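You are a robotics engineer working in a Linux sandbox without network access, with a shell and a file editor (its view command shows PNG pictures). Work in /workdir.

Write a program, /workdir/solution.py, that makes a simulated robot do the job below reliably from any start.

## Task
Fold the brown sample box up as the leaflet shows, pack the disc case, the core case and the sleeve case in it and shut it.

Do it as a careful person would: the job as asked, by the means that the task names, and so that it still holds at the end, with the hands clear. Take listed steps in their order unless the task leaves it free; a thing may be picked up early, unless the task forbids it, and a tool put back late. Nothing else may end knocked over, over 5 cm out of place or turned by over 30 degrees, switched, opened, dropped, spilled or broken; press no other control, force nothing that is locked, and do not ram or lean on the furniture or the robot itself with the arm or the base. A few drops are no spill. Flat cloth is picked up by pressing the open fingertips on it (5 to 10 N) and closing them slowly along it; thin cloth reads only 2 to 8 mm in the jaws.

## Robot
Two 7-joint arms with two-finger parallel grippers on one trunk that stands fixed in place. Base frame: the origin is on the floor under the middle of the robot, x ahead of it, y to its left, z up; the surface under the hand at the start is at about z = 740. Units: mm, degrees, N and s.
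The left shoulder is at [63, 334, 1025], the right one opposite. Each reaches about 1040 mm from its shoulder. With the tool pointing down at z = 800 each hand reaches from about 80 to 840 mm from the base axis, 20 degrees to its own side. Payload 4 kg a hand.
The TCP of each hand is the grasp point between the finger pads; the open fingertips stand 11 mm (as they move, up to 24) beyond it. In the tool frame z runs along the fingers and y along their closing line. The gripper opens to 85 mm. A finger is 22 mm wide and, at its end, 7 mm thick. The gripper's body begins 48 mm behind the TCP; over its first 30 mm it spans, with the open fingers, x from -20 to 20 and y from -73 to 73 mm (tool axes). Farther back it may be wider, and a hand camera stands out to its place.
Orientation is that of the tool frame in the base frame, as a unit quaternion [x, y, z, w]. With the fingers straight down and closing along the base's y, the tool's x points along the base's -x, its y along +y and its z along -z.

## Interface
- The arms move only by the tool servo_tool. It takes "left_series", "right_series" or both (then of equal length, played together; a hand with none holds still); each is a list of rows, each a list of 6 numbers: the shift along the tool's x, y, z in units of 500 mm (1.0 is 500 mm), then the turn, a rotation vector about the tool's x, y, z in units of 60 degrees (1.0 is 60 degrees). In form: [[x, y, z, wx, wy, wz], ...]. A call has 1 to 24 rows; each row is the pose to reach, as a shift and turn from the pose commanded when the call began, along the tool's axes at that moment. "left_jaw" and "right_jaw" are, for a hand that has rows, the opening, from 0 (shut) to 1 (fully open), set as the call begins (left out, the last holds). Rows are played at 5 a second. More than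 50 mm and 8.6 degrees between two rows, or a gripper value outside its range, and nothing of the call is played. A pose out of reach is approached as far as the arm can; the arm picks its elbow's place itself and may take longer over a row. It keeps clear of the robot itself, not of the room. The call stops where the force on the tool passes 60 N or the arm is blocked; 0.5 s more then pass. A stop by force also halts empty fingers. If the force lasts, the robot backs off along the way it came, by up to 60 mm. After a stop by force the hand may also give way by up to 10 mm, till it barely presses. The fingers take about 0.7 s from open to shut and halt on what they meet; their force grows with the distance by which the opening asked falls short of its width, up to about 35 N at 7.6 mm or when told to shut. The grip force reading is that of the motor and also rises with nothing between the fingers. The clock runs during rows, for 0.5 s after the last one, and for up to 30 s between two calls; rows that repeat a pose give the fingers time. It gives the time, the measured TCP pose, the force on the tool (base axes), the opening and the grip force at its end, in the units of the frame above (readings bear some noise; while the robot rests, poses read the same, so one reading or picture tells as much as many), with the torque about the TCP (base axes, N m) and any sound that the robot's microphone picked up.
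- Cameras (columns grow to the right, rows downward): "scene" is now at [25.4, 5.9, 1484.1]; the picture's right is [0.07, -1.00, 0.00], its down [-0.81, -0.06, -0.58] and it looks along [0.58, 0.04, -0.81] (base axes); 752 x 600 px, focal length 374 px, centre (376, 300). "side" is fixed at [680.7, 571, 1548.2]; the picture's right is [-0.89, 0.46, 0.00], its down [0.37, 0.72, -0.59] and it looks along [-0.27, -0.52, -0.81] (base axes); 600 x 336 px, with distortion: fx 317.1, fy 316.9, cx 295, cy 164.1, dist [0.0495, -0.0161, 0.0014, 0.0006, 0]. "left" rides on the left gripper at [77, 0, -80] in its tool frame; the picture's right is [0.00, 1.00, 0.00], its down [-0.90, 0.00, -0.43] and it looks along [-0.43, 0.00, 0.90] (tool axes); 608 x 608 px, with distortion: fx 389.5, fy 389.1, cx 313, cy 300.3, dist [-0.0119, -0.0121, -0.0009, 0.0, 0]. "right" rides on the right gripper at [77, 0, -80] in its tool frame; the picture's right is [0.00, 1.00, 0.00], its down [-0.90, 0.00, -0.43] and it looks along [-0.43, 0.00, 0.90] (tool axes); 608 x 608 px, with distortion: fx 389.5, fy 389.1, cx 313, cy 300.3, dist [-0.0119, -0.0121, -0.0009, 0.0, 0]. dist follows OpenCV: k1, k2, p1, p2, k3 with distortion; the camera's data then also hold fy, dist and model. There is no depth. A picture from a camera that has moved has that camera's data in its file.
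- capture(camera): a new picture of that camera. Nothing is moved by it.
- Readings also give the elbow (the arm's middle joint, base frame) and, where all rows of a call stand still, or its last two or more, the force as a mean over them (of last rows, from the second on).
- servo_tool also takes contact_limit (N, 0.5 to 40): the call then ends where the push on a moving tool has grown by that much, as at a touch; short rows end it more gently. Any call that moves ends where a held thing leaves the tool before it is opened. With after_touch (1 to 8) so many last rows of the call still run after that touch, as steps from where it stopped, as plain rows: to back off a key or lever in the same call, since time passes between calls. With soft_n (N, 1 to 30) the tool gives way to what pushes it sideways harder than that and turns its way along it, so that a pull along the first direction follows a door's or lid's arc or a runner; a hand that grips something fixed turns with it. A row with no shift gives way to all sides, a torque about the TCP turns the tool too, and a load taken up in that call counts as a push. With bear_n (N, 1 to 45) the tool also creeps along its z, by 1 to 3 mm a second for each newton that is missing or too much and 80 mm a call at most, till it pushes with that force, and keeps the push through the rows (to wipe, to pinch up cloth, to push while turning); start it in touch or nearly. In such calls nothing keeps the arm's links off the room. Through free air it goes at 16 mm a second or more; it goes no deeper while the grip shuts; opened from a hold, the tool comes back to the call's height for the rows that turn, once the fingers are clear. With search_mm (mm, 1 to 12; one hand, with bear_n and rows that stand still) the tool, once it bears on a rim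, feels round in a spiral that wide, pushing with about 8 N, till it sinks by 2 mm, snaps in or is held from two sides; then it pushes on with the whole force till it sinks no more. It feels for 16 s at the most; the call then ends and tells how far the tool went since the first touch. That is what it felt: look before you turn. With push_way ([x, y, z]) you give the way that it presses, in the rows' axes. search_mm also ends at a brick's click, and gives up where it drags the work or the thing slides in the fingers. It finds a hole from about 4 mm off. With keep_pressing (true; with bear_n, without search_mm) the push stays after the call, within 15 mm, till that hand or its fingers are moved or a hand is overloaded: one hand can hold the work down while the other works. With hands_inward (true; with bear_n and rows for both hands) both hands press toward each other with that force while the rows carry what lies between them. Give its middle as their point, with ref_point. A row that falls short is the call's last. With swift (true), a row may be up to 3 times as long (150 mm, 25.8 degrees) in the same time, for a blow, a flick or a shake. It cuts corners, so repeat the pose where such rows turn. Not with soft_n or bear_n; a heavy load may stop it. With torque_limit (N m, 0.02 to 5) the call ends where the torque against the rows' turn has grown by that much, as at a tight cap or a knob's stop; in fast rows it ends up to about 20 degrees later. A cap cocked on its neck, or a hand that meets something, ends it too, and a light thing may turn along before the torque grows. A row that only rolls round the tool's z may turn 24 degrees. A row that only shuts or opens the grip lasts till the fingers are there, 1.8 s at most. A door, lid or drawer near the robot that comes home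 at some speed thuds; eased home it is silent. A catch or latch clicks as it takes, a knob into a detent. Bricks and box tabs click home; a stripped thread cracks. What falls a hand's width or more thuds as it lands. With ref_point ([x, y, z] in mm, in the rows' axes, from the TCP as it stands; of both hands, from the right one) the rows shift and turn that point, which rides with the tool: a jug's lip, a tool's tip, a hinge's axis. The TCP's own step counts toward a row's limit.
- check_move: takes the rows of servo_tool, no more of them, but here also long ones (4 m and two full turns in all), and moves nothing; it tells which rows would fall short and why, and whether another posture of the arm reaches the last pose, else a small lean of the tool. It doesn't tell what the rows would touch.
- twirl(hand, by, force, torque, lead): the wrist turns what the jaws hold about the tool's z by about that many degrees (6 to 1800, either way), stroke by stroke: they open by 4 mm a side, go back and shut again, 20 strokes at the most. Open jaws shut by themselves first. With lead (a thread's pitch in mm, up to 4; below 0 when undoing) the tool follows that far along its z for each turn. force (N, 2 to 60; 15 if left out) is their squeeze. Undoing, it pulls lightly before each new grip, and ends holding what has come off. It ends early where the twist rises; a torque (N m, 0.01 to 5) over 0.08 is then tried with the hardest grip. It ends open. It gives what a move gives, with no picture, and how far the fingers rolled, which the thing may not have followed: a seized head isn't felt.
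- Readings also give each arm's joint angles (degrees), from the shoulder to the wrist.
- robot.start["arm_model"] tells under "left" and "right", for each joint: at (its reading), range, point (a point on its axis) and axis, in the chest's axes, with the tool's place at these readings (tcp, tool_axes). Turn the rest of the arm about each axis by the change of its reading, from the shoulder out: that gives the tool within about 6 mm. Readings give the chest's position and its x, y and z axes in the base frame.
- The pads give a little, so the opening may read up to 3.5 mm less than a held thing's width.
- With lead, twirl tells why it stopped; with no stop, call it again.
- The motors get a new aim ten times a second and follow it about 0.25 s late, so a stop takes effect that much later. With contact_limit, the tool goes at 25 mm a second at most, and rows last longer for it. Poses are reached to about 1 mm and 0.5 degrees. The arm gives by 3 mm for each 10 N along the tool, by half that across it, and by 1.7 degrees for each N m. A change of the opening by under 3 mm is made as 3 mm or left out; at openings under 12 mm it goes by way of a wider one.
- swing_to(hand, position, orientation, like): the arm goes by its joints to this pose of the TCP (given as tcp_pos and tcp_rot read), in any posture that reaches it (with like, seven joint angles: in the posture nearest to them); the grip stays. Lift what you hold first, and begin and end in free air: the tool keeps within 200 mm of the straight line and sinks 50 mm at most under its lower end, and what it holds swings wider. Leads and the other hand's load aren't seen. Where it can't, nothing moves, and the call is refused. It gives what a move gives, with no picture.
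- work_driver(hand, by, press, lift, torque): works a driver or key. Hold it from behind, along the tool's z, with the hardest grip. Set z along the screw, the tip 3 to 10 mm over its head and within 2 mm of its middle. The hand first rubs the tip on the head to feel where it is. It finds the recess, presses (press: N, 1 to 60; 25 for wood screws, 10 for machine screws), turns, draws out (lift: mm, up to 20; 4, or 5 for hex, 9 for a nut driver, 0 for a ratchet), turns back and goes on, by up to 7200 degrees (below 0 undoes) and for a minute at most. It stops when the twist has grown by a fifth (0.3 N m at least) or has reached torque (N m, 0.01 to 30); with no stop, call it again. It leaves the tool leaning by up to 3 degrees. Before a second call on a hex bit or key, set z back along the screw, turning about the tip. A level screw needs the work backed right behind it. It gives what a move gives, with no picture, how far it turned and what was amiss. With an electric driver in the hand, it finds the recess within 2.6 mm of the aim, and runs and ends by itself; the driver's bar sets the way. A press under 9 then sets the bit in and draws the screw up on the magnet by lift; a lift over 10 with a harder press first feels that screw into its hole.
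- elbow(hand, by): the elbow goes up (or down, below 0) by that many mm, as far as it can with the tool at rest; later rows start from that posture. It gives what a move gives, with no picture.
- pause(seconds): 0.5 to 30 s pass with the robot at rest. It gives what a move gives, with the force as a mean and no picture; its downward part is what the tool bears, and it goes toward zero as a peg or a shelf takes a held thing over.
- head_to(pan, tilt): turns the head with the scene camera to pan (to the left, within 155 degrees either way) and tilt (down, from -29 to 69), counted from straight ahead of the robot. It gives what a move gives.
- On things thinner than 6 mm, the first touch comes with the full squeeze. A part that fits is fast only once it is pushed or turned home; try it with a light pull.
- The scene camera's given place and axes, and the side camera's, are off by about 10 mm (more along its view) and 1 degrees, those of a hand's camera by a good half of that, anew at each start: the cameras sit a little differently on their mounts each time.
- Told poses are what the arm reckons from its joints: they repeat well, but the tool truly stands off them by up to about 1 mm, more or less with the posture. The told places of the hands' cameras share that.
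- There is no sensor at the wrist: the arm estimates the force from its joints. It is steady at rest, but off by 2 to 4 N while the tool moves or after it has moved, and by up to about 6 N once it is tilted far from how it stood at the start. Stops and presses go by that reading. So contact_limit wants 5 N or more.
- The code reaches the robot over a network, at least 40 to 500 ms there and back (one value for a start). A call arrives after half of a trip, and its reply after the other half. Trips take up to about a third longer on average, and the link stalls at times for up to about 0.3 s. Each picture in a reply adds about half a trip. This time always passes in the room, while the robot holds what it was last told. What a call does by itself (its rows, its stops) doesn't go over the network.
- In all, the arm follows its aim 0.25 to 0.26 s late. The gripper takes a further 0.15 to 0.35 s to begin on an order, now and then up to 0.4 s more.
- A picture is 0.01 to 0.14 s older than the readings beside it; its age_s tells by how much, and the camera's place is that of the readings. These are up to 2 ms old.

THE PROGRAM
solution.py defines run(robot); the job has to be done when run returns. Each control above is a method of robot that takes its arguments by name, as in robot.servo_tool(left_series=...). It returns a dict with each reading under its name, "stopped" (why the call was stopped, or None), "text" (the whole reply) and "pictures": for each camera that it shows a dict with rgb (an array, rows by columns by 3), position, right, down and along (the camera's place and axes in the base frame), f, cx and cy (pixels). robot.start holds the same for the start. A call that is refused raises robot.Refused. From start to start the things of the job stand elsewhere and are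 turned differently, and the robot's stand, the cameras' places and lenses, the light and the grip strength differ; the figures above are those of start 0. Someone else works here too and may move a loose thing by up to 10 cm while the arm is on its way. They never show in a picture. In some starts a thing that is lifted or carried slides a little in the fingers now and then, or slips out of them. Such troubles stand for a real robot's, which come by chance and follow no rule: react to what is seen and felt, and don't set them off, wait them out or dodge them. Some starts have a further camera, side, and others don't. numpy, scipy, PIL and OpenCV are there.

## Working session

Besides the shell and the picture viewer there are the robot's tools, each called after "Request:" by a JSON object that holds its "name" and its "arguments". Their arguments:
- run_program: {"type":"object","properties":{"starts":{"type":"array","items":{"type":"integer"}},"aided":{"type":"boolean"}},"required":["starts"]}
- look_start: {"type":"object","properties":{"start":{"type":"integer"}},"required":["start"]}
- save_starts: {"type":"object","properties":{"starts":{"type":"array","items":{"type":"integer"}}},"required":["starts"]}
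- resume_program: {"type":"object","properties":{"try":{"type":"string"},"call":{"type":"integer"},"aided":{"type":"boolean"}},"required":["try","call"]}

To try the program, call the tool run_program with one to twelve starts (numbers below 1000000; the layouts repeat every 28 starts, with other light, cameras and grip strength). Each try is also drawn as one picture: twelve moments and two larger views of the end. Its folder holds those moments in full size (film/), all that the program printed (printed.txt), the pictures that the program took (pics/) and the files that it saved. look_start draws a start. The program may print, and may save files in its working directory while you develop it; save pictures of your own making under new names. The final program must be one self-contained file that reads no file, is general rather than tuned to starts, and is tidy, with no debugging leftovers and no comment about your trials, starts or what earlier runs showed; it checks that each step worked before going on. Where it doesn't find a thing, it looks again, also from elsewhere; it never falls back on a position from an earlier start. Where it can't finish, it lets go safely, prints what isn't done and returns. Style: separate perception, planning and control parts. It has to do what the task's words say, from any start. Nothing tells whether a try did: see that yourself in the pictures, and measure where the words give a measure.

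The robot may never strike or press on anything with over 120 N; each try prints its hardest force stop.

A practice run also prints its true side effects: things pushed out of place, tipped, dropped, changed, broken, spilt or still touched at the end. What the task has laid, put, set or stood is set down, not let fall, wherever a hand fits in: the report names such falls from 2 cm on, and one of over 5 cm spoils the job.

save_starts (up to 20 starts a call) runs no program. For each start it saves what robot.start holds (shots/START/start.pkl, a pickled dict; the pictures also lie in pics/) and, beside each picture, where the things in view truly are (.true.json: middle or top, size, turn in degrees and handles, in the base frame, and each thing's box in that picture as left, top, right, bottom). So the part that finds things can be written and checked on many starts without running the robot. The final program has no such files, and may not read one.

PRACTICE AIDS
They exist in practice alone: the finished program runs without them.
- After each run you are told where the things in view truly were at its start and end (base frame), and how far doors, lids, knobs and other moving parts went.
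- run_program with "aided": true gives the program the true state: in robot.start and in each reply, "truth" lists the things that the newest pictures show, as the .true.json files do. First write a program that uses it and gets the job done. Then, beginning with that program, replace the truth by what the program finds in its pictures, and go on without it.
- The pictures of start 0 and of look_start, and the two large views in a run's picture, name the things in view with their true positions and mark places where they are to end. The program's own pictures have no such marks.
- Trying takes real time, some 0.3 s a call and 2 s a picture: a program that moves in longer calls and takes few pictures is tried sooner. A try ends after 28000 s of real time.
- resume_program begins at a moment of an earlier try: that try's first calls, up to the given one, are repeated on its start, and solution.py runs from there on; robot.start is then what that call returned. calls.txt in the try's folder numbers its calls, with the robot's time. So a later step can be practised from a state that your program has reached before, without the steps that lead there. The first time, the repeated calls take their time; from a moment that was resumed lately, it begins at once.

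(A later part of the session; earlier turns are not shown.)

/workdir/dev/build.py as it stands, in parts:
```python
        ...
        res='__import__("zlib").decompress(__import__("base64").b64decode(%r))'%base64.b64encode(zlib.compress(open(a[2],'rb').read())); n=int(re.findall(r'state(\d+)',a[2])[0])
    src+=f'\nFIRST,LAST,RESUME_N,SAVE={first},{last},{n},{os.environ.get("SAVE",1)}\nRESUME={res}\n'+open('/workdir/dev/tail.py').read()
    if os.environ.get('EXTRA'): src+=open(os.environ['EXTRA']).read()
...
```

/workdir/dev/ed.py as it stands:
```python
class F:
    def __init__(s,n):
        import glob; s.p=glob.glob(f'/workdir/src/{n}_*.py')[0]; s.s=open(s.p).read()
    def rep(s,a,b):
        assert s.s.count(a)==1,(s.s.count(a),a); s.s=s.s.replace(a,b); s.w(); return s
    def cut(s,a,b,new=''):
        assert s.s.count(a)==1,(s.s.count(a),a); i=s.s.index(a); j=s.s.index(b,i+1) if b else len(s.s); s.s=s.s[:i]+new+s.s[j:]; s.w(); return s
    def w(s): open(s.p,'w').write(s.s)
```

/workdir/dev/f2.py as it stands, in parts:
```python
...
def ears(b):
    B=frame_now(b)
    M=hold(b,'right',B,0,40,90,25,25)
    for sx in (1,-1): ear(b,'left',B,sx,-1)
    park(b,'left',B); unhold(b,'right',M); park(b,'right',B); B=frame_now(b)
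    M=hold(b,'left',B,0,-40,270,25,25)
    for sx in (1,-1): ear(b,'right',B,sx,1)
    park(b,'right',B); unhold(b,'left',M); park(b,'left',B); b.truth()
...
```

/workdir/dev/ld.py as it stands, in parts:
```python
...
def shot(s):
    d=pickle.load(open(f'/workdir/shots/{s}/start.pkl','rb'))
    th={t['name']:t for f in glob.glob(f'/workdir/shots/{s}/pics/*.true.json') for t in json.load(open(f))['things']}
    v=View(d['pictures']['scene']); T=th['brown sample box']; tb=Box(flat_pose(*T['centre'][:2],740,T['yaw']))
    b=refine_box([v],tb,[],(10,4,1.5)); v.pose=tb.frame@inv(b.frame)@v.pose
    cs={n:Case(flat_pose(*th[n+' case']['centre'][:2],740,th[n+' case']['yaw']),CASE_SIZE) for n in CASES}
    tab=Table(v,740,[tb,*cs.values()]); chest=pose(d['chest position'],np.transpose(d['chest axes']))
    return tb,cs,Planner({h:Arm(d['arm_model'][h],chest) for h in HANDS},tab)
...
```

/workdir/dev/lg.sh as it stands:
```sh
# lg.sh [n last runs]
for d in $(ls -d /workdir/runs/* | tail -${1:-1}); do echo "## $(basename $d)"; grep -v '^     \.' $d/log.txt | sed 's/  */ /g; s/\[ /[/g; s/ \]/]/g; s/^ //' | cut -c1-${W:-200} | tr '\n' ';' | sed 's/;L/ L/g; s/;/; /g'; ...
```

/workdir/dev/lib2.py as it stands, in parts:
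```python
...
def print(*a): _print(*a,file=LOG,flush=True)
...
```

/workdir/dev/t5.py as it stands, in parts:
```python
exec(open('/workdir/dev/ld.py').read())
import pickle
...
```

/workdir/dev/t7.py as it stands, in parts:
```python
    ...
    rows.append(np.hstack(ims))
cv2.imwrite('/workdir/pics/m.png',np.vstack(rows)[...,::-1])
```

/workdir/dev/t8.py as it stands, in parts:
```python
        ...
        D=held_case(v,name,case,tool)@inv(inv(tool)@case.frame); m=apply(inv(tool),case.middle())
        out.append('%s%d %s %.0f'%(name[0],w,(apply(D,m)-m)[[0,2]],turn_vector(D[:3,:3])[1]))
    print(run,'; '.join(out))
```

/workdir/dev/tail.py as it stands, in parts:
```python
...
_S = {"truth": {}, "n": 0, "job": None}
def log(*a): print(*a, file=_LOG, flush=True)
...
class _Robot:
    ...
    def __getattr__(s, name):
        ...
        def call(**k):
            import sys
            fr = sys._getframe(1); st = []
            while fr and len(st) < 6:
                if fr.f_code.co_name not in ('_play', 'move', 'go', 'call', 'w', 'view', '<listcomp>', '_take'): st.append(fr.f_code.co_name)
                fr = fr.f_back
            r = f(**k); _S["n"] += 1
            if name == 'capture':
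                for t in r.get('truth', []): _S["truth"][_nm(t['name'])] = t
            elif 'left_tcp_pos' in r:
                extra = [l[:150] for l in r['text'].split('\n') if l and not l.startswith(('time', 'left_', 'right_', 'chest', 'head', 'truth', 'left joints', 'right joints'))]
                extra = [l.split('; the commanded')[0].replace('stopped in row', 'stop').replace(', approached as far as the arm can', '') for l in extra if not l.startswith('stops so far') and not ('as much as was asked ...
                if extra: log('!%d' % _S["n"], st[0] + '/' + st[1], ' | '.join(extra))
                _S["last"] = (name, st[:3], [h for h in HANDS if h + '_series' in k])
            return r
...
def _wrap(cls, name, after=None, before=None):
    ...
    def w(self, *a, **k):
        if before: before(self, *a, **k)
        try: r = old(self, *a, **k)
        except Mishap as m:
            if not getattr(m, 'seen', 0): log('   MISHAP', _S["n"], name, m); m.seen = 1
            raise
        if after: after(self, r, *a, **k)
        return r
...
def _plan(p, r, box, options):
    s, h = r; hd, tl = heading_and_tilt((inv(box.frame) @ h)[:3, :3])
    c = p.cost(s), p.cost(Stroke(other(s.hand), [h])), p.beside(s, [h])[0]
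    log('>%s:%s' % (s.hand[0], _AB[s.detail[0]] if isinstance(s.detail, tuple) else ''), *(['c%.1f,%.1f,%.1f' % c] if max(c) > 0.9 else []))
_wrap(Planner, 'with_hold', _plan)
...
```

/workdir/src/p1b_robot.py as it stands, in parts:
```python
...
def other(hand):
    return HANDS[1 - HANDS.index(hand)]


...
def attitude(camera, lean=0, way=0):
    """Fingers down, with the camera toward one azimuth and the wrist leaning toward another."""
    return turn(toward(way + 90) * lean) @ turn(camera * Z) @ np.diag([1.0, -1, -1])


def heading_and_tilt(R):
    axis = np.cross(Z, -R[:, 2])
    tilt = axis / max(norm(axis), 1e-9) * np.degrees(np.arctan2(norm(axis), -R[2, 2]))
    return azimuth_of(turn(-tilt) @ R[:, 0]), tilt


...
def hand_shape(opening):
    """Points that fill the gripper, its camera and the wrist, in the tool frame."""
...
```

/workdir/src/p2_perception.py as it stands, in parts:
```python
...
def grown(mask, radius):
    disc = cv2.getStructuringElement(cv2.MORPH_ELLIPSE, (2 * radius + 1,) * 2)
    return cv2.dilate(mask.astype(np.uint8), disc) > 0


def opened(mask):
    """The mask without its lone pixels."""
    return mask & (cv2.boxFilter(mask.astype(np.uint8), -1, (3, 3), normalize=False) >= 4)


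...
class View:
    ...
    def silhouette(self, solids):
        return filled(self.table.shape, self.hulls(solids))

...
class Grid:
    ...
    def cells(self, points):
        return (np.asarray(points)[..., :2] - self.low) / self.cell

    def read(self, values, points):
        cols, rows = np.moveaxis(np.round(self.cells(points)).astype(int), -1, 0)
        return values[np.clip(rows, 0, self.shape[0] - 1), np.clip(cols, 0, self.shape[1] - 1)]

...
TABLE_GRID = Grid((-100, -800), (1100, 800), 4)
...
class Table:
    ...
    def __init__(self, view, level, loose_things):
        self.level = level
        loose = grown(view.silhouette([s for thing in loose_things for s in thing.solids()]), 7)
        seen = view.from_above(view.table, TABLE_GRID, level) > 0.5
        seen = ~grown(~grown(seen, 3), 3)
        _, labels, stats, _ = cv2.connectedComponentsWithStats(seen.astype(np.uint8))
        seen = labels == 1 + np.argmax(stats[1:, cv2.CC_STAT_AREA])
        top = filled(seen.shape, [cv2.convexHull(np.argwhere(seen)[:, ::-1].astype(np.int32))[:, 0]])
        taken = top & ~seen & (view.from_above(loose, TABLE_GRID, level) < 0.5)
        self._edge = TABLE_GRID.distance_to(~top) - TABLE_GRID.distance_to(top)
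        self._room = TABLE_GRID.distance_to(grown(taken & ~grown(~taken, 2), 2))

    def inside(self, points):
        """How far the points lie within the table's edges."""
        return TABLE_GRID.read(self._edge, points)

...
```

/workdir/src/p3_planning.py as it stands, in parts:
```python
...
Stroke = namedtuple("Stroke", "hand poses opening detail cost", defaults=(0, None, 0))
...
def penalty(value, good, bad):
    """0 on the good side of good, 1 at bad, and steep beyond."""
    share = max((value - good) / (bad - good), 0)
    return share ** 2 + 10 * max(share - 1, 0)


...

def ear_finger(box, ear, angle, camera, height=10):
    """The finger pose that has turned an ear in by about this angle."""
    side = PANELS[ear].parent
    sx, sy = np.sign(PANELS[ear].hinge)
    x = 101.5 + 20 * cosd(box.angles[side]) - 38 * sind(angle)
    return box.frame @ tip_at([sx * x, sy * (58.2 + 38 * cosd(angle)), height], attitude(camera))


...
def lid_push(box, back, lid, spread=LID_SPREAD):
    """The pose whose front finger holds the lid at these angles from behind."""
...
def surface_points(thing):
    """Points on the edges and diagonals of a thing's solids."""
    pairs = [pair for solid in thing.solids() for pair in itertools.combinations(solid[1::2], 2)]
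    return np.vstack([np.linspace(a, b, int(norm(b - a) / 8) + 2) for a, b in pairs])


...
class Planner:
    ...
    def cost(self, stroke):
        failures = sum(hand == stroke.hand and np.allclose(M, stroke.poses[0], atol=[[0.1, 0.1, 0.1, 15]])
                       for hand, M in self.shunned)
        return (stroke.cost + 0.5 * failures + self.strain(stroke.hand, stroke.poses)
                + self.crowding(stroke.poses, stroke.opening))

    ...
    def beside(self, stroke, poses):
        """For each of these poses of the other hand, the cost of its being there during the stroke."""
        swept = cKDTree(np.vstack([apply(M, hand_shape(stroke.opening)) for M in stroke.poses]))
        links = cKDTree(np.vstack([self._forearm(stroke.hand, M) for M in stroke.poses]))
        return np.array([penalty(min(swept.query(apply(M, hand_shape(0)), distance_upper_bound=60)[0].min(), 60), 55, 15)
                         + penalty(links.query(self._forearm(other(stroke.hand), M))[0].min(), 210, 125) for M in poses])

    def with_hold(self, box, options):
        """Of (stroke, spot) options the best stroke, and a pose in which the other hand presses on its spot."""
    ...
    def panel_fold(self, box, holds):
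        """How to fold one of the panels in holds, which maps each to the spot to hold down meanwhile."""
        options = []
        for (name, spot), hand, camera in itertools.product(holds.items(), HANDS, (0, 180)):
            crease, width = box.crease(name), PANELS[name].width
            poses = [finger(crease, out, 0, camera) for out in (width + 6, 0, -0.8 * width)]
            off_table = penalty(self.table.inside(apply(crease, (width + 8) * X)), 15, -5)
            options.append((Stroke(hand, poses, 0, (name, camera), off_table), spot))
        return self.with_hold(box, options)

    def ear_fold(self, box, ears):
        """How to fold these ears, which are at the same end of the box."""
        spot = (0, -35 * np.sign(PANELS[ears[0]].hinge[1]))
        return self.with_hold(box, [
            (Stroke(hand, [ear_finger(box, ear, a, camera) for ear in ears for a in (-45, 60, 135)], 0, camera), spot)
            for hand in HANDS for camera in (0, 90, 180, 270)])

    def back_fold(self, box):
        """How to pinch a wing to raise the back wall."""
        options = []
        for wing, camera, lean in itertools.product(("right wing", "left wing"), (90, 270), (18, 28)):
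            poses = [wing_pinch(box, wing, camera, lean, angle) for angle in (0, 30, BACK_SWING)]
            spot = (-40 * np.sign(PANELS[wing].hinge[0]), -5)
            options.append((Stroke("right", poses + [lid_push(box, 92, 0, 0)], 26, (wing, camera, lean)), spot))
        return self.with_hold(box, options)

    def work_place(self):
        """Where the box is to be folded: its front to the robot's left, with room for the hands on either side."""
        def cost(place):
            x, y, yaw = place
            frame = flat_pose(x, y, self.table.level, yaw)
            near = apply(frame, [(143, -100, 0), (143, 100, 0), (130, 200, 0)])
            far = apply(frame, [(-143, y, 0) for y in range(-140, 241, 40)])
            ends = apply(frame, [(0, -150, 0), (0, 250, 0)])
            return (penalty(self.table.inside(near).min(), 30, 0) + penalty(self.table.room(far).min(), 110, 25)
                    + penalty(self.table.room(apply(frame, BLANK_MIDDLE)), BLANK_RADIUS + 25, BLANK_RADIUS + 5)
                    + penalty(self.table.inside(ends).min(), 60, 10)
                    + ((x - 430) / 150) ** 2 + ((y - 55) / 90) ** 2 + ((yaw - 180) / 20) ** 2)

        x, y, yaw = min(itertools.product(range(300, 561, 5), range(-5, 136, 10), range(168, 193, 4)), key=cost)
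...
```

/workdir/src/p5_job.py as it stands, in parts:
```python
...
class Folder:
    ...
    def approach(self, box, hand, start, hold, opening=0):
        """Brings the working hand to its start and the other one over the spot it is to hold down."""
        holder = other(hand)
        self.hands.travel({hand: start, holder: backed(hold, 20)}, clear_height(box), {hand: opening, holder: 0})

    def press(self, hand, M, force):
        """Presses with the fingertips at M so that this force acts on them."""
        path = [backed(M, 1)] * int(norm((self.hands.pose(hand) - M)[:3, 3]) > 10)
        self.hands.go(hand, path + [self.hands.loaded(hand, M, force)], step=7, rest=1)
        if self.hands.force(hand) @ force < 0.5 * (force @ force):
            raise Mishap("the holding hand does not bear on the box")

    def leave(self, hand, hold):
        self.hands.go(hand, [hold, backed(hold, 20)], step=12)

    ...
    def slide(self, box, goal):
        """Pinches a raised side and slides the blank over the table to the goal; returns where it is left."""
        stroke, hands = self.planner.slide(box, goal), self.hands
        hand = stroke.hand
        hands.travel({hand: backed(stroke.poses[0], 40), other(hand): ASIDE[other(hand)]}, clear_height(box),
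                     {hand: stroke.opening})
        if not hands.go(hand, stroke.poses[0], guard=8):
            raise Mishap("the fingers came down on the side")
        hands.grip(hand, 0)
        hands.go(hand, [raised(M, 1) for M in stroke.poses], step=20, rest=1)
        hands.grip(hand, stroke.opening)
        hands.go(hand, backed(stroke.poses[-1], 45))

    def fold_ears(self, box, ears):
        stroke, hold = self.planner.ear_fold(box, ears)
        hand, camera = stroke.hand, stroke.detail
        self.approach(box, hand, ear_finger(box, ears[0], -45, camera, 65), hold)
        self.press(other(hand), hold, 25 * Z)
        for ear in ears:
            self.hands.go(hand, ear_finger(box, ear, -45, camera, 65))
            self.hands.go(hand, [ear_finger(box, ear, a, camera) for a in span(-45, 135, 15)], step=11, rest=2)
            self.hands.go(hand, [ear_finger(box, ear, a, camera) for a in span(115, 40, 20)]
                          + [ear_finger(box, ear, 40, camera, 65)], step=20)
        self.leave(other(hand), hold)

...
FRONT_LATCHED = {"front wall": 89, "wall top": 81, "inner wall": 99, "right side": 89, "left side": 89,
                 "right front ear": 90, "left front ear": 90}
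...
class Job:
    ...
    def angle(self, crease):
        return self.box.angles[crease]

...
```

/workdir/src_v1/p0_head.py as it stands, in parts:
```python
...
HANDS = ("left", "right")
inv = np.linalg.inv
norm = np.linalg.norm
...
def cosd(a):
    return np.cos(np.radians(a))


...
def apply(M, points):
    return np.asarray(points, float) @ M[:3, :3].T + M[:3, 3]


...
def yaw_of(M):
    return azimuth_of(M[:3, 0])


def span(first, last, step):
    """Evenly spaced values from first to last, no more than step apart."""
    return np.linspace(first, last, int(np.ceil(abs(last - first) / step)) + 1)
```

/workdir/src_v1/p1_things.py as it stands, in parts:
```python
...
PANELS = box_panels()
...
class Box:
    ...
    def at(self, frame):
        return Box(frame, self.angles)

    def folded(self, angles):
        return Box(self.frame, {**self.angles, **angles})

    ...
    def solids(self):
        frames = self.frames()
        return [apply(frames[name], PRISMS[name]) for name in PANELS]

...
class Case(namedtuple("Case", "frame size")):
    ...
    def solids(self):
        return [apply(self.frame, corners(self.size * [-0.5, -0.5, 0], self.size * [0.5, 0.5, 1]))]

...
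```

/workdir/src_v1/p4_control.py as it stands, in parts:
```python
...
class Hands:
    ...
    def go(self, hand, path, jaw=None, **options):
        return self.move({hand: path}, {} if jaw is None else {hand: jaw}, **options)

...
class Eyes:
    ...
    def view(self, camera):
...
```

Request:
{"name": "run_program", "arguments": {"starts": [0,3,6,16], "aided": true}}

```text
start 0: the program ran to its end; ended at 642 s after 274 calls; force stops 0; side effects: none; picture: runs/046_start0/film.png
truly, at the start (base frame, mm): brown sample box middle [555.0, 137.0, 741.0], turned 159.0 degrees; disc case middle [445.0, 342.0, 750.0], turned 67.0 degrees; brown sample box inside top [554.0, 135.0, 743.0], turned 159.0 degrees; core case middle [683.0, 338.0, 750.0], turned 27.0 degrees; sleeve case middle [471.0, -199.0, 750.0], turned -52.0 degrees; brown sample box lid flap middle [471.0, -79.0, 741.0], turned to 0.0 degrees (shut 90.0, open 0.0); brown sample box left lid wing middle [601.0, -54.0, 741.0], turned to 0.0 degrees (shut 90.0, open 0.0); brown sample box lid middle [498.0, -12.0, 741.0], turned to -0.0 degrees (shut 90.0, open 0.0); brown sample box left back ear middle [639.0, 17.0, 741.0], turned to 0.0 degrees (shut 90.0, open 0.0); brown sample box back wall middle [525.0, 60.0, 741.0], turned to -0.0 degrees (shut 90.0, open 0.0); brown sample box right lid wing middle [392.0, 27.0, 741.0], turned to 0.0 degrees (shut 90.0, open 0.0); brown sample box right front ear middle [472.0, 259.0, 741.0], turned to -0.0 degrees (shut 90.0, open 0.0); brown sample box inner wall middle [602.0, 258.0, 741.0], turned to 0.0 degrees (shut 90.0, open 0.0); brown sample box left side middle [669.0, 93.0, 741.0], turned to 0.0 degrees (shut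 90.0, open 0.0); brown sample box wall top middle [593.0, 236.0, 741.0], turned to -0.0 degrees (shut 90.0, open 0.0); brown sample box right back ear middle [412.0, 105.0, 741.0], turned to 0.0 degrees (shut 90.0, open 0.0)
truly, at the end (base frame, mm): brown sample box middle [475.0, 64.0, 741.0], turned -173.0 degrees; disc case middle [531.0, 66.0, 753.0], turned 7.0 degrees; brown sample box inside top [475.0, 62.0, 743.0], turned -173.0 degrees; core case middle [477.0, 59.0, 753.0], turned 7.0 degrees; sleeve case middle [421.0, 53.0, 753.0], turned 7.0 degrees
truly, parts that move: brown sample box lid flap turns from 90 (shut) to 0 (open) degrees: 0 at the start, 0 to 102.5 on the way, 87.3 at the end; brown sample box left lid wing turns from 90 (shut) to 0 (open) degrees: 0 at the start, 0 to 172 on the way, 97.2 at the end; brown sample box lid turns from 90 (shut) to 0 (open) degrees: -0 at the start, -0.1 to 92.4 on the way, 92.4 at the end; brown sample box left back ear turns from 90 (shut) to 0 (open) degrees: 0 at the start, -18.9 to 158.3 on the way, 89.3 at the end; brown sample box back wall turns from 90 (shut) to 0 (open) degrees: -0 at the start, -0.4 to 90.6 on the way, 88.1 at the end; brown sample box right lid wing turns from 90 (shut) to 0 (open) degrees: 0 at the start, 0 to 172 on the way, 87.2 at the end; brown sample box right front ear turns from 90 (shut) to 0 (open) degrees: -0 at the start, -21.7 to 158.3 on the way, 89.5 at the end; brown sample box inner wall turns from 90 (shut) to 0 (open) degrees: 0 at the start, 0 to 139.2 on the way, 102.3 at the end
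The box is folded, packed and shut.

start 3: the program ran to its end; ended at 627 s after 269 calls; force stops 0; side effects: none; picture: runs/046_start3/film.png
truly, at the start (base frame, mm): brown sample box middle [622.0, 48.0, 741.0], turned 88.0 degrees; disc case middle [379.0, 374.0, 750.0], turned 71.0 degrees; brown sample box inside top [620.0, 48.0, 743.0], turned 88.0 degrees; core case middle [607.0, 267.0, 750.0], turned 144.0 degrees; sleeve case middle [391.0, -277.0, 750.0], turned 142.0 degrees; brown sample box left back ear middle [537.0, -71.0, 741.0], turned to 0.0 degrees (shut 90.0, open 0.0); brown sample box left lid wing middle [457.0, -59.0, 741.0], turned to 0.0 degrees (shut 90.0, open 0.0); brown sample box left side middle [618.0, -74.0, 741.0], turned to 0.0 degrees (shut 90.0, open 0.0); brown sample box back wall middle [540.0, 51.0, 741.0], turned to -0.0 degrees (shut 90.0, open 0.0); brown sample box left front ear middle [702.0, -77.0, 741.0], turned to -0.0 degrees (shut 90.0, open 0.0); brown sample box lid middle [463.0, 53.0, 741.0], turned to -0.0 degrees (shut 90.0, open 0.0); brown sample box right lid wing middle [464.0, 165.0, 741.0], turned to 0.0 degrees (shut 90.0, open 0.0); brown sample box right back ear middle [544.0, 172.0, 741.0], turned to 0.0 degrees (shut 90.0, open 0.0); brown sample box lid flap middle [390.0, 55.0, 741.0], turned to 0.0 degrees (shut 90.0, open 0.0); brown sample box front wall middle [704.0, 45.0, 741.0], turned to -0.0 degrees (shut 90.0, open 0.0); brown sample box wall top middle [728.0, 45.0, 741.0], turned to -0.0 degrees (shut 90.0, open 0.0)
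truly, at the end (base frame, mm): brown sample box middle [473.0, 68.0, 741.0], turned -173.0 degrees; disc case middle [529.0, 68.0, 753.0], turned 6.0 degrees; brown sample box inside top [473.0, 66.0, 743.0], turned -173.0 degrees; core case middle [478.0, 63.0, 753.0], turned -174.0 degrees; sleeve case middle [420.0, 57.0, 753.0], turned -173.0 degrees
truly, parts that move: brown sample box left back ear turns from 90 (shut) to 0 (open) degrees: 0 at the start, -20.3 to 158.3 on the way, 89.3 at the end; brown sample box left lid wing turns from 90 (shut) to 0 (open) degrees: 0 at the start, 0 to 172 on the way, 95.5 at the end; brown sample box left side turns from 90 (shut) to 0 (open) degrees: 0 at the start, 0 to 143.2 on the way, 89 at the end; brown sample box back wall turns from 90 (shut) to 0 (open) degrees: -0 at the start, -0.3 to 90.6 on the way, 87.5 at the end; brown sample box left front ear turns from 90 (shut) to 0 (open) degrees: -0 at the start, -20.3 to 155.6 on the way, 89.5 at the end; brown sample box lid turns from 90 (shut) to 0 (open) degrees: -0 at the start, -0.3 to 92.5 on the way, 92.5 at the end; brown sample box right lid wing turns from 90 (shut) to 0 (open) degrees: 0 at the start, 0 to 172 on the way, 87.1 at the end; brown sample box right back ear turns from 90 (shut) to 0 (open) degrees: 0 at the start, -26.2 to 156.2 on the way, 89.4 at the end
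The box is folded, packed and shut.

start 6: the program ran to its end; ended at 315 s after 148 calls; force stops 0; side effects: none; picture: runs/046_start6/film.png
truly, at the start (base frame, mm): brown sample box middle [348.0, 76.0, 741.0], turned -14.0 degrees; disc case middle [456.0, 408.0, 750.0], turned 172.0 degrees; brown sample box inside top [349.0, 78.0, 743.0], turned -14.0 degrees; core case middle [285.0, 386.0, 750.0], turned -11.0 degrees; sleeve case middle [279.0, -160.0, 750.0], turned -61.0 degrees; brown sample box front wall middle [329.0, -4.0, 741.0], turned to -0.0 degrees (shut 90.0, open 0.0); brown sample box wall top middle [323.0, -27.0, 741.0], turned to -0.0 degrees (shut 90.0, open 0.0); brown sample box right side middle [467.0, 47.0, 741.0], turned to 0.0 degrees (shut 90.0, open 0.0); brown sample box right front ear middle [447.0, -35.0, 741.0], turned to -0.0 degrees (shut 90.0, open 0.0); brown sample box inner wall middle [317.0, -50.0, 741.0], turned to 0.0 degrees (shut 90.0, open 0.0); brown sample box back wall middle [368.0, 156.0, 741.0], turned to -0.0 degrees (shut 90.0, open 0.0); brown sample box right back ear middle [486.0, 126.0, 741.0], turned to 0.0 degrees (shut 90.0, open 0.0); brown sample box left side middle [230.0, 105.0, 741.0], turned to 0.0 degrees (shut 90.0, open 0.0); brown sample box left front ear middle [210.0, 23.0, 741.0], turned to -0.0 degrees (shut 90.0, open 0.0); brown sample box left back ear middle [249.0, 184.0, 741.0], turned to 0.0 degrees (shut 90.0, open 0.0); brown sample box lid middle [386.0, 231.0, 741.0], turned to -0.0 degrees (shut 90.0, open 0.0)
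truly, at the end (base frame, mm): brown sample box middle [365.0, 114.0, 741.0], turned 176.0 degrees; disc case middle [456.0, 408.0, 750.0], turned 172.0 degrees; brown sample box inside top [365.0, 113.0, 743.0], turned 176.0 degrees; core case middle [333.0, 448.0, 750.0], turned -12.0 degrees; sleeve case middle [297.0, -242.0, 750.0], turned -62.0 degrees; brown sample box inner wall middle [374.0, 244.0, 742.0], turned to 0.0 degrees (shut 90.0, open 0.0)
truly, parts that move: brown sample box front wall turns from 90 (shut) to 0 (open) degrees: -0 at the start, -0 to 0.3 on the way, 0.1 at the end; brown sample box wall top turns from 90 (shut) to 0 (open) degrees: -0 at the start, -0 to -0 on the way, 0 at the end; brown sample box right side turns from 90 (shut) to 0 (open) degrees: 0 at the start, 0 to 144.5 on the way, 85.9 at the end; brown sample box right front ear turns from 90 (shut) to 0 (open) degrees: -0 at the start, -23.9 to 0.3 on the way, -10 at the end; brown sample box inner wall turns from 90 (shut) to 0 (open) degrees: 0 at the start, 0 to 0 on the way, 0 at the end; brown sample box back wall turns from 90 (shut) to 0 (open) degrees: -0 at the start, -0 to 0.2 on the way, 0 at the end; brown sample box right back ear turns from 90 (shut) to 0 (open) degrees: 0 at the start, -23.9 to 0.3 on the way, -10 at the end; brown sample box left side turns from 90 (shut) to 0 (open) degrees: 0 at the start, 0 to 143.8 on the way, 85.1 at the end
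Stopped, because left hand out of reach, approached as far as the arm can: row 1 (row 1: joint 4, 7 at its end (1 is at the shoulder); short by 8.0 mm and 1.0 degrees). Not done: folding the ears in; closing the front wall; creasing the wings and the flap; raising the back wall; packing the disc case; packing the core case; packing the sleeve case; shutting the lid.

start 16: the program ran to its end; ended at 618 s after 285 calls; force stops 0; side effects: none; picture: runs/046_start16/film.png
truly, at the start (base frame, mm): brown sample box middle [382.0, -20.0, 741.0], turned 164.0 degrees; disc case middle [292.0, 299.0, 750.0], turned 129.0 degrees; brown sample box inside top [381.0, -21.0, 743.0], turned 164.0 degrees; core case middle [474.0, 217.0, 750.0], turned 109.0 degrees; sleeve case middle [370.0, -326.0, 750.0], turned -88.0 degrees; brown sample box left back ear middle [477.0, -131.0, 741.0], turned to 0.0 degrees (shut 90.0, open 0.0); brown sample box left lid wing middle [446.0, -206.0, 741.0], turned to 0.0 degrees (shut 90.0, open 0.0); brown sample box left side middle [499.0, -53.0, 741.0], turned to 0.0 degrees (shut 90.0, open 0.0); brown sample box lid middle [339.0, -173.0, 741.0], turned to -0.0 degrees (shut 90.0, open 0.0); brown sample box back wall middle [359.0, -99.0, 741.0], turned to -0.0 degrees (shut 90.0, open 0.0); brown sample box lid flap middle [319.0, -243.0, 741.0], turned to 0.0 degrees (shut 90.0, open 0.0); brown sample box left front ear middle [522.0, 28.0, 741.0], turned to -0.0 degrees (shut 90.0, open 0.0); leaflet middle [693.0, 65.0, 873.0], turned -77.0 degrees; brown sample box inner wall middle [417.0, 105.0, 741.0], turned to 0.0 degrees (shut 90.0, open 0.0); brown sample box wall top middle [411.0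, 82.0, 741.0], turned to -0.0 degrees (shut 90.0, open 0.0); brown sample box front wall middle [404.0, 59.0, 741.0], turned to -0.0 degrees (shut 90.0, open 0.0)
truly, at the end (base frame, mm): brown sample box middle [371.0, 45.0, 741.0], turned -174.0 degrees; disc case middle [426.0, 45.0, 753.0], turned 6.0 degrees; brown sample box inside top [371.0, 43.0, 743.0], turned -174.0 degrees; core case middle [374.0, 39.0, 753.0], turned 6.0 degrees; sleeve case middle [317.0, 32.0, 753.0], turned -174.0 degrees
truly, parts that move: brown sample box left back ear turns from 90 (shut) to 0 (open) degrees: 0 at the start, -22.4 to 158.7 on the way, 89.3 at the end; brown sample box left lid wing turns from 90 (shut) to 0 (open) degrees: 0 at the start, 0 to 172 on the way, 96.4 at the end; brown sample box left side turns from 90 (shut) to 0 (open) degrees: 0 at the start, 0 to 143.9 on the way, 89.1 at the end; brown sample box lid turns from 90 (shut) to 0 (open) degrees: -0 at the start, -0.1 to 93.2 on the way, 93.2 at the end; brown sample box back wall turns from 90 (shut) to 0 (open) degrees: -0 at the start, -0.3 to 90.6 on the way, 87.9 at the end; brown sample box lid flap turns from 90 (shut) to 0 (open) degrees: 0 at the start, 0 to 98.5 on the way, 86.4 at the end; brown sample box left front ear turns from 90 (shut) to 0 (open) degrees: -0 at the start, -22.4 to 156.9 on the way, 89.5 at the end; brown sample box inner wall turns from 90 (shut) to 0 (open) degrees: 0 at the start, 0 to 134 on the way, 101.8 at the end
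The box is folded, packed and shut.
```

```bash
cd /workdir; W=130 bash dev/lg.sh 4
```

```text
## 046_start0
goal [470. 55. 740.] 180; S13 box[555 137]159 d[444 341] c[681 337] s[472 -200]; >carry disc l44 c0.0 [428 368] L27 d[427 366]; >carry sleeve r44 c0.0 [524 -288] L41 s[524 -288]; >l:RS c0.0,0.2,1.2 L55 RS86; >slide; l c0.1 L64 box[470 55]-180 RS86; >l:LS L80 LS85; >ears; >l: L92 RS82 LS82 RF82 LF82; >ears; >r: L104 RS83 LS81 RB84 LB82; >l:IN L118 IN82/78; >close_front; !130 close_front/action stop 3 (left hand): the held thing left the tool; !135 press/_seat_tabs heard: click, click | stop 8 (left hand): the held thing left the tool L142 FW90 IN99/92; >l:RW; !143 travel/approach left hand out of reach: row 17 (row 17: the arm would meet the other arm;  short by 17.0 mm and 8.0 degrees); !144 raise_elbows/travel left hand out of reach: row 1; !145 raise_elbows/travel right hand out of reach: row 1 L160 RW99; >r:LW L176 LW100/98; >r:FL c0.1,0.1,2.1 L189 FL54/51; >raise_back; >r:LW L203 BW17 LID6; >raise_back; >r:LW L215 box[474 63]-173 BW43/38 LID5/11 RW99/78; >carry disc l74 c0.0 [529 65] L229 RW99/78 d[529 65]; >carry core l74 c0.3 [475 58] L243 RW99/78 c[475 58]; >carry sleeve r74 c0.0 [420 52] L257 RW99/78 s[420 52]; >close_lid L273 BW89 LID91 FL89 RW99/87; END n=274 t=642 r349; 
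## 046_start16
goal [365. 35. 740.1] 180; S13 box[381 -20]164 d[292 297] c[473 215] s[368 -327]; >carry core l44 c0.5 [492 384] L27 c[492 384]; >carry sleeve r44 c0.0 [364 -368] L41 s[365 -369]; >r:RS L55 RS86; >slide; l c0.0 L64 box[366 35]180 RS85; >r:LS c1.3,0.0,0.6 L80 LS86; >ears; >l: c1.2,0.1,0.3 L92 RS80 LS80 RF82 LF82; >ears; >r: L104 RS82 LS83 RB83 LB82; >l:IN L118 IN79/75; >close_front; !134 press/_seat_tabs heard: click, click | stop 7 (left hand): the held thing left the tool L141 FW89 IN99/93; >l:RW L157 RW98; >r:LW L173 LW96; >r:FL c0.1,0.3,2.1 L186 ag0.89 FL51/48; >raise_back; >r:LW L200 BW18 LID4; >raise_back; >r:LW L212 box[370 43]-174 BW43/39 LID4/10 RW98/78; >carry disc r74 c0.2 [425 45]; !218 travel/set_down stop 10 (right hand): the held thing left the tool; MISHAP 218 carry stopped in row 10 (right hand): the held thing left the tool;  the commanded pose is now the measured one L225 RW98/78 d[331 222]; >carry disc r74 c0.0 [425 45] L239 RW98/78 d[425 44]; >carry core l74 c0.0 [371 39] L253 RW98/78 c[371 39]; >carry sleeve r74 c0.0 [316 33] L268 RW98/78 s[316 33]; >close_lid L284 ag0.80 BW89 LID91 FL89/86; END n=285 t=618 r352; 
## 046_start3
goal [470. 55. 740.2] 180; S13 box[622 47]88 ag0.72 d[380 373] c[605 259] cE8 s[388 -276]; >carry core l44 c0.0 [604 288]; HELD [-3.4 6.3] 0 L27 c[604 288]; >l:RS L41 RS75/85; >slide; l c0.9 L50 box[469 56]180 RS76; >r:RS L61 RS87 RF0/-12; >l:LS L77 LS85 RF0/-12; >ears; >l: L89 RS83 LS82 RF82 LF82; >ears; >r: L101 RS84 LS80 RB81 LB82; >l:IN L115 IN80/76; >close_front; !128 leave/close_front stop 4 (left hand): the held thing left the tool; !132 press/_seat_tabs heard: click, click | stop 8 (left hand): the held thing left the tool L139 ag0.80 FW89 IN99/95; >l:RW L155 ag0.89 RW99; >r:LW L171 LW96; >r:FL c0.1,0.1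,2.1 L184 FL54/51; >raise_back; >r:LW L198 BW20 LID3; >raise_back; >r:LW L210 box[473 65]-174 BW44 LID2/9 RW99/78; >carry disc l74 c0.0 [528 67] L224 RW99/78 d[528 67]; >carry core l74 c0.0 [473 61]; HELD [-3.7 5.6] -0 L238 RW99/78 c[473 61]; >carry sleeve r74 c0.0 [419 54] L252 RW99/78 s[419 54]; >close_lid L268 BW88 LID91 FL89 RW99/87 cE5; END n=269 t=627 r349; 
## 046_start6
goal [365. 115. 740.3] 176; S13 box[348 75]-14 d[456 406] c[285 385] s[277 -160]; >carry core l74 c0.2 [332 448] L27 c[333 446]; >carry sleeve l44 c0.0 [300 -240]; HELD [-3.2 5.7] -0 L41 s[295 -242]; >r:LS L56 LS86; >slide; r c0.9 L66 box[364 113]176 LS85; >r:RS L82 RS86; >ears; >l: c7.7,0.0,0.5; !86 fold_ears/action left hand out of reach: row 4 (row 4: joint 4 at its end (1 is at the shoulder);  short by 10.0 mm and 0.0 deg; !87 raise_elbows/fold_ears left hand out of reach: row 1; !88 fold_ears/action left hand out of reach: row 2 (row 2: joint 4 at its end (1 is at the shoulder);  short by 11.0 mm and 0.0 deg; !89 raise_elbows/fold_ears left hand out of reach: row 1; !90 fold_ears/action left hand out of reach: row 1 (row 1: joint 4 at its end (1 is at the shoulder);  short by 11.0 mm and 1.0 deg; MISHAP 90 fold_ears left hand out of reach, approached as far as the arm can: row 1 (row 1: joint 4 at its end (1 is at the should L97 RS86 LS86 RF-9 LF-8; >ears; >l: c7.9,0.4,0.3; !101 fold_ears/action left hand out of reach: row 3 (row 3: joint 4, 7 at its end (1 is at the shoulder);  short by 7.0 mm and 0.0 ; !102 raise_elbows/fold_ears left hand out of reach: row 1; !103 fold_ears/action left hand out of reach: row 1 (row 1: joint 4, 7 at its end (1 is at the shoulder);  short by 6.0 mm and 0.0 ; !104 raise_elbows/fold_ears left hand out of reach: row 1; !105 fold_ears/action left hand out of reach: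 row 1 (row 1: joint 4, 7 at its end (1 is at the shoulder);  short by 8.0 mm and 1.0 ; MISHAP 105 fold_ears left hand out of reach, approached as far as the arm can: row 1 (row 1: joint 4, 7 at its end (1 is at the sh L112 RS86 LS86 RF-10 LF-8; >ears; >l: c8.3,0.4,0.5; !117 fold_ears/action left hand out of reach: row 4 (row 4: joint 4 at its end (1 is at the shoulder);  short by 7.0 mm and 0.0 deg; !118 raise_elbows/fold_ears left hand out of reach: row 1; !119 fold_ears/action left hand out of reach: row 1 (row 1: joint 4 at its end (1 is at the shoulder);  short by 9.0 mm and 0.0 deg; !120 raise_elbows/fold_ears left hand out of reach: row 1; !121 fold_ears/action left hand out of reach: row 1 (row 1: joint 4 at its end (1 is at the shoulder);  short by 9.0 mm and 0.0 deg; MISHAP 121 fold_ears left hand out of reach, approached as far as the arm can: row 1 (row 1: joint 4 at its end (1 is at the shoul L128 RS86 LS86 RF-10 LF-9; >ears; >l: c8.5,0.5,0.5; !132 fold_ears/action left hand out of reach: row 3 (row 3: joint 4, 7 at its end (1 is at the shoulder);  short by 6.0 mm and 0.0 ; !133 raise_elbows/fold_ears left hand out of reach: row 1; !134 fold_ears/action left hand out of reach: row 1 (row 1: joint 4, 7 at its end (1 is at the shoulder);  short by 7.0 mm and 0.0 ; !135 raise_elbows/fold_ears left hand out of reach: row 1; !136 fold_ears/action left hand out of reach: row 1 (row 1: joint 4, 7 at its end (1 is at the shoulder);  short by 8.0 mm and 1.0 ; MISHAP 136 fold_ears left hand out of reach, approached as far as the arm can: row 1 (row 1: joint 4, 7 at its end (1 is at the sh L143 RS87 LS86 RF-9 LF-8; END n=148 t=315 r160; 
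```

```bash
cd /workdir && cat dev/t5.py; cat > dev/t9.py <<'E'
exec(open('dev/ld.py').read())
ims=[]
for s in map(int,sys.argv[1:]):
    tb,cs,P=shot(s); T=P.table; g=P.work_place()
    im=np.full(TABLE_GRID.shape+(3,),255,np.uint8); im[T._edge>0]=(170,210,190); im[T._room<1]=(0,0,0)
    for b,c in ((tb,(200,150,60)),(tb.at(g),(255,0,0))):
        for so in b.solids(): cv2.polylines(im,[np.round(TABLE_GRID.cells(so[::2])).astype(np.int32)],True,c,1)
    for c in cs.values(): cv2.fillConvexPoly(im,cv2.convexHull(np.round(TABLE_GRID.cells(c.solids()[0])).astype(np.int32)),(0,0,255))
    for h in HANDS: cv2.circle(im,tuple(np.round(TABLE_GRID.cells(P.arms[h].shoulder)).astype(int)),62,(120,120,120),1)
    im=np.ascontiguousarray(im[60:340,40:240].transpose(1,0,2)[::-1,::-1]); cv2.putText(im,'%d %s %.0f'%(s,g[:2,3].astype(int),yaw_of(g)),(2,12),0,0.4,(200,0,0)); ims.append(im)
while len(ims)%5: ims.append(ims[0]*0+255)
cv2.imwrite('pics/m.png',np.vstack([np.hstack(ims[i:i+5]) for i in range(0,len(ims),5)])[...,::-1])
E
python3 dev/t9.py $(seq 0 27)
```

```text
exec(open('/workdir/dev/ld.py').read())
import pickle
out={}
for s in range(28):
    b,cs,P=shot(s); g=P.work_place(); st,h=P.panel_fold(b,SIDE_HOLDS)
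    c1=P.cost(st); c2=P.cost(Stroke(other(st.hand),[h]))+P.beside(st,[h])[0]
    sl=P.slide(b.folded({st.detail[0]:85}),g); z=P.work_zone(b,g)
    way=[n[0] for n in CASES if TABLE_GRID.read(z,cs[n].solids()[0]).min()<4]
    print(s,b.frame[:2,3].round(),round(yaw_of(b.frame)),'goal',g[:2,3],round(yaw_of(g)%360),st.hand[0],st.detail[0][0],'%.1f %.1f'%(c1,c2),'slide',sl.hand[0],'%.1f'%P.cost(sl),way,'pack',['%.1f'%P.grips(cs[n],axes=(1,),leans=(0,))[0].cost for n in CASES])
```

View /workdir/pics/m.png

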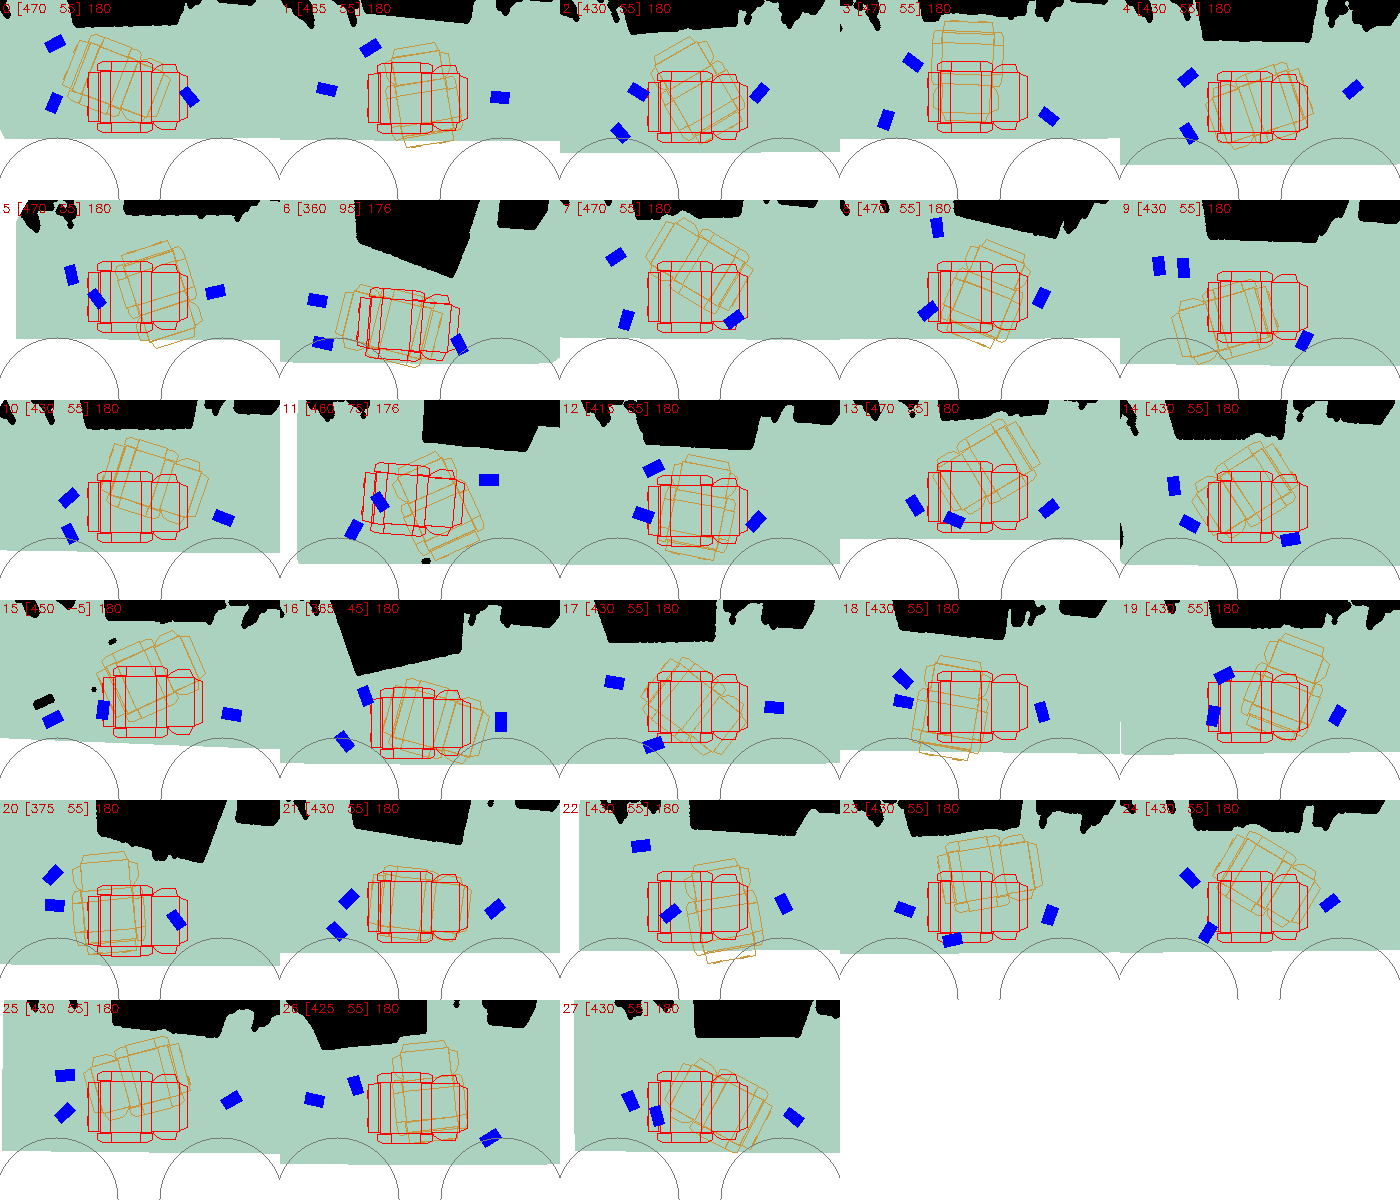

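```bash
cd /workdir && python3 - <<'E'
exec(open('/workdir/dev/ed.py').read())
f=F('p3')
f.rep('''def ear_finger(box, ear, angle, camera, height=10):
    """The finger pose that has turned an ear in by about this angle."""
''','''def ear_finger(box, ear, angle, camera, lean, height=10):
    """The finger pose, leaning toward the box's middle, that has turned an ear in by about this angle."""
''')
f.rep("sy * (58.2 + 38 * cosd(angle)), height], attitude(camera))","sy * (58.2 + 38 * cosd(angle)), height], attitude(camera, lean, 90 + 90 * sx))")
f.rep('''        return self.with_hold(box, [
            (Stroke(hand, [ear_finger(box, ear, a, camera) for ear in ears for a in (-45, 60, 135)], 0, camera), spot)
            for hand in HANDS for camera in (0, 90, 180, 270)])
''','''        options = []
        for hand, camera, lean in itertools.product(HANDS, (0, 90, 180, 270), (0, 11)):
            poses = [ear_finger(box, ear, a, camera, lean) for ear in ears for a in (-45, 60, 135)]
            options.append((Stroke(hand, poses, 0, (camera, lean), lean / 20), spot))
        return self.with_hold(box, options)
''')
f.rep('''            spot = (-40 * np.sign(PANELS[wing].hinge[0]), -5)
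            options.append((Stroke("right", poses + [lid_push(box, 92, 0, 0)], 26, (wing, camera, lean)), spot))
        return self.with_hold(box, options)
''','''            spot = (-30 * np.sign(PANELS[wing].hinge[0]), -15)
            options.append((Stroke("right", poses + [lid_push(box, 92, 0, 0)], 26, (wing, camera, lean)), spot))
        return self.with_hold(box.folded({"back wall": 92, "lid": 12}), options)
''')
f.rep('''                    + penalty(self.table.inside(ends).min(), 60, 10)
''','''                    + penalty(self.table.inside(ends).min(), 60, 10)
                    + penalty(norm((near[0] - self.arms["left"].shoulder)[:2]), 250, 190)
''')
f=F('p5')
f.cut('''        hand, camera = stroke.hand, stroke.detail
        self.approach(box, hand, ear_finger''','''        self.leave(other(hand), hold)''','''        hand = stroke.hand

        def turning(ear, angles, height=10):
            return [ear_finger(box, ear, a, *stroke.detail, height) for a in angles]

        self.approach(box, hand, turning(ears[0], [-45], 65)[0], hold)
        self.press(other(hand), hold, 25 * Z)
        for ear in ears:
            self.hands.go(hand, turning(ear, [-45], 65))
            self.hands.go(hand, turning(ear, span(-45, 135, 15)), step=11, rest=2)
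            self.hands.go(hand, turning(ear, span(115, 40, 20)) + turning(ear, [40], 65), step=20)
''')
f=F('p2')
f.rep('''        loose = grown(view.silhouette([s for thing in loose_things for s in thing.solids()]), 7)
''','''        loose = view.silhouette([s for thing in loose_things for s in thing.solids()])
        loose = grown(loose | opened(sum(view.cases.values()) > 0), 8)
''')
f.rep("grown(taken & ~grown(~taken, 2), 2))","grown(taken & ~grown(~taken, 4), 4))")
s=open('dev/tail.py').read()
s=s.replace("_AB[s.detail[0]] if isinstance(s.detail, tuple) else ''","_AB.get(s.detail[0], s.detail[1])")
s=s.replace("""if not l.startswith('stops so far') and not""","""if not l.startswith('stops so far') and st[0] != 'raise_elbows' and not""")
s=s.replace("""l.split('; the commanded')[0].replace('stopped in row', 'stop')""","""l.split('; the commanded')[0].replace('stopped in row', 'stop').replace('the held thing left the tool', 'HTL').replace(' (1 is at the shoulder)', '').replace('heard: click, click', 'CLICK').replace('the force on the tool changed by as much as was asked', 'TOUCH').replace(' hand)', ')').replace(' hand out of reach', ' OOR')""")
s=s.replace("""log('   MISHAP', _S["n"], name, m)""","""log('   MISHAP', _S["n"], name, str(m)[:50] if 'row' not in str(m) else '')""")
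open('dev/tail.py','w').write(s)
E
cat > dev/t10.py <<'E'
exec(open('/workdir/dev/ld.py').read())
for s in map(int,sys.argv[1:]):
    b,cs,P=shot(s); g=P.work_place(); b=b.at(g).folded({'right side':85,'left side':85}); out=[]
    def c(r):
        st,h=r; hd,tl=heading_and_tilt((inv(g)@h)[:3,:3]); return '%s%s %.1f,%.1f,%.1f'%(st.hand[0],st.detail[-1],P.cost(st),P.cost(Stroke(other(st.hand),[h])),P.beside(st,[h])[0])
    for e in ('front','back'): out.append(c(P.ear_fold(b,[f'right {e} ear',f'left {e} ear'])))
    b=b.folded({**FRONT_LATCHED,'right wing':97,'left wing':97,'flap':50,'right back ear':82,'left back ear':82})
    r=P.back_fold(b); out.append(c(r)); W=cKDTree(surface_points(b.folded({'back wall':92,'lid':12})[()] if 0 else b.folded({'back wall':92,'lid':12})))
    pts=apply(r[1],hand_shape(0)); out.append('gap %.0f'%W.query(pts[pts[:,2]>760])[0].min())
    print(s,g[:2,3],round(yaw_of(g)),' | '.join(out))
E
python3 dev/t10.py 0 6 11 15 16 20 21
```

```text
0 [470.  55.] 180 l0 0.0,0.0,0.5 | r0 0.0,0.0,0.5 | r28 0.2,0.0,0.1 | gap 4
6 [365.  95.] 176 l11 0.6,0.0,0.9 | r0 0.5,0.0,0.5 | r28 0.0,0.0,0.8 | gap 4
11 [425.  55.] 180 l0 0.0,0.0,0.5 | r0 0.1,0.0,0.5 | r28 0.3,0.0,0.2 | gap 4
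15 [460.  55.] 180 l0 0.0,0.0,0.5 | r0 0.0,0.0,0.5 | r28 0.3,0.0,0.1 | gap 4
16 [365.  45.] 180 l0 1.4,0.1,0.3 | r0 0.3,0.0,0.5 | r28 0.4,0.0,0.2 | gap 4
20 [385.  55.] 176 l0 0.2,0.0,0.5 | r0 0.6,0.0,0.5 | r28 0.4,0.0,0.2 | gap 4
21 [430.  55.] 180 l0 0.0,0.0,0.5 | r0 0.1,0.0,0.5 | r28 0.3,0.0,0.2 | gap 4
```

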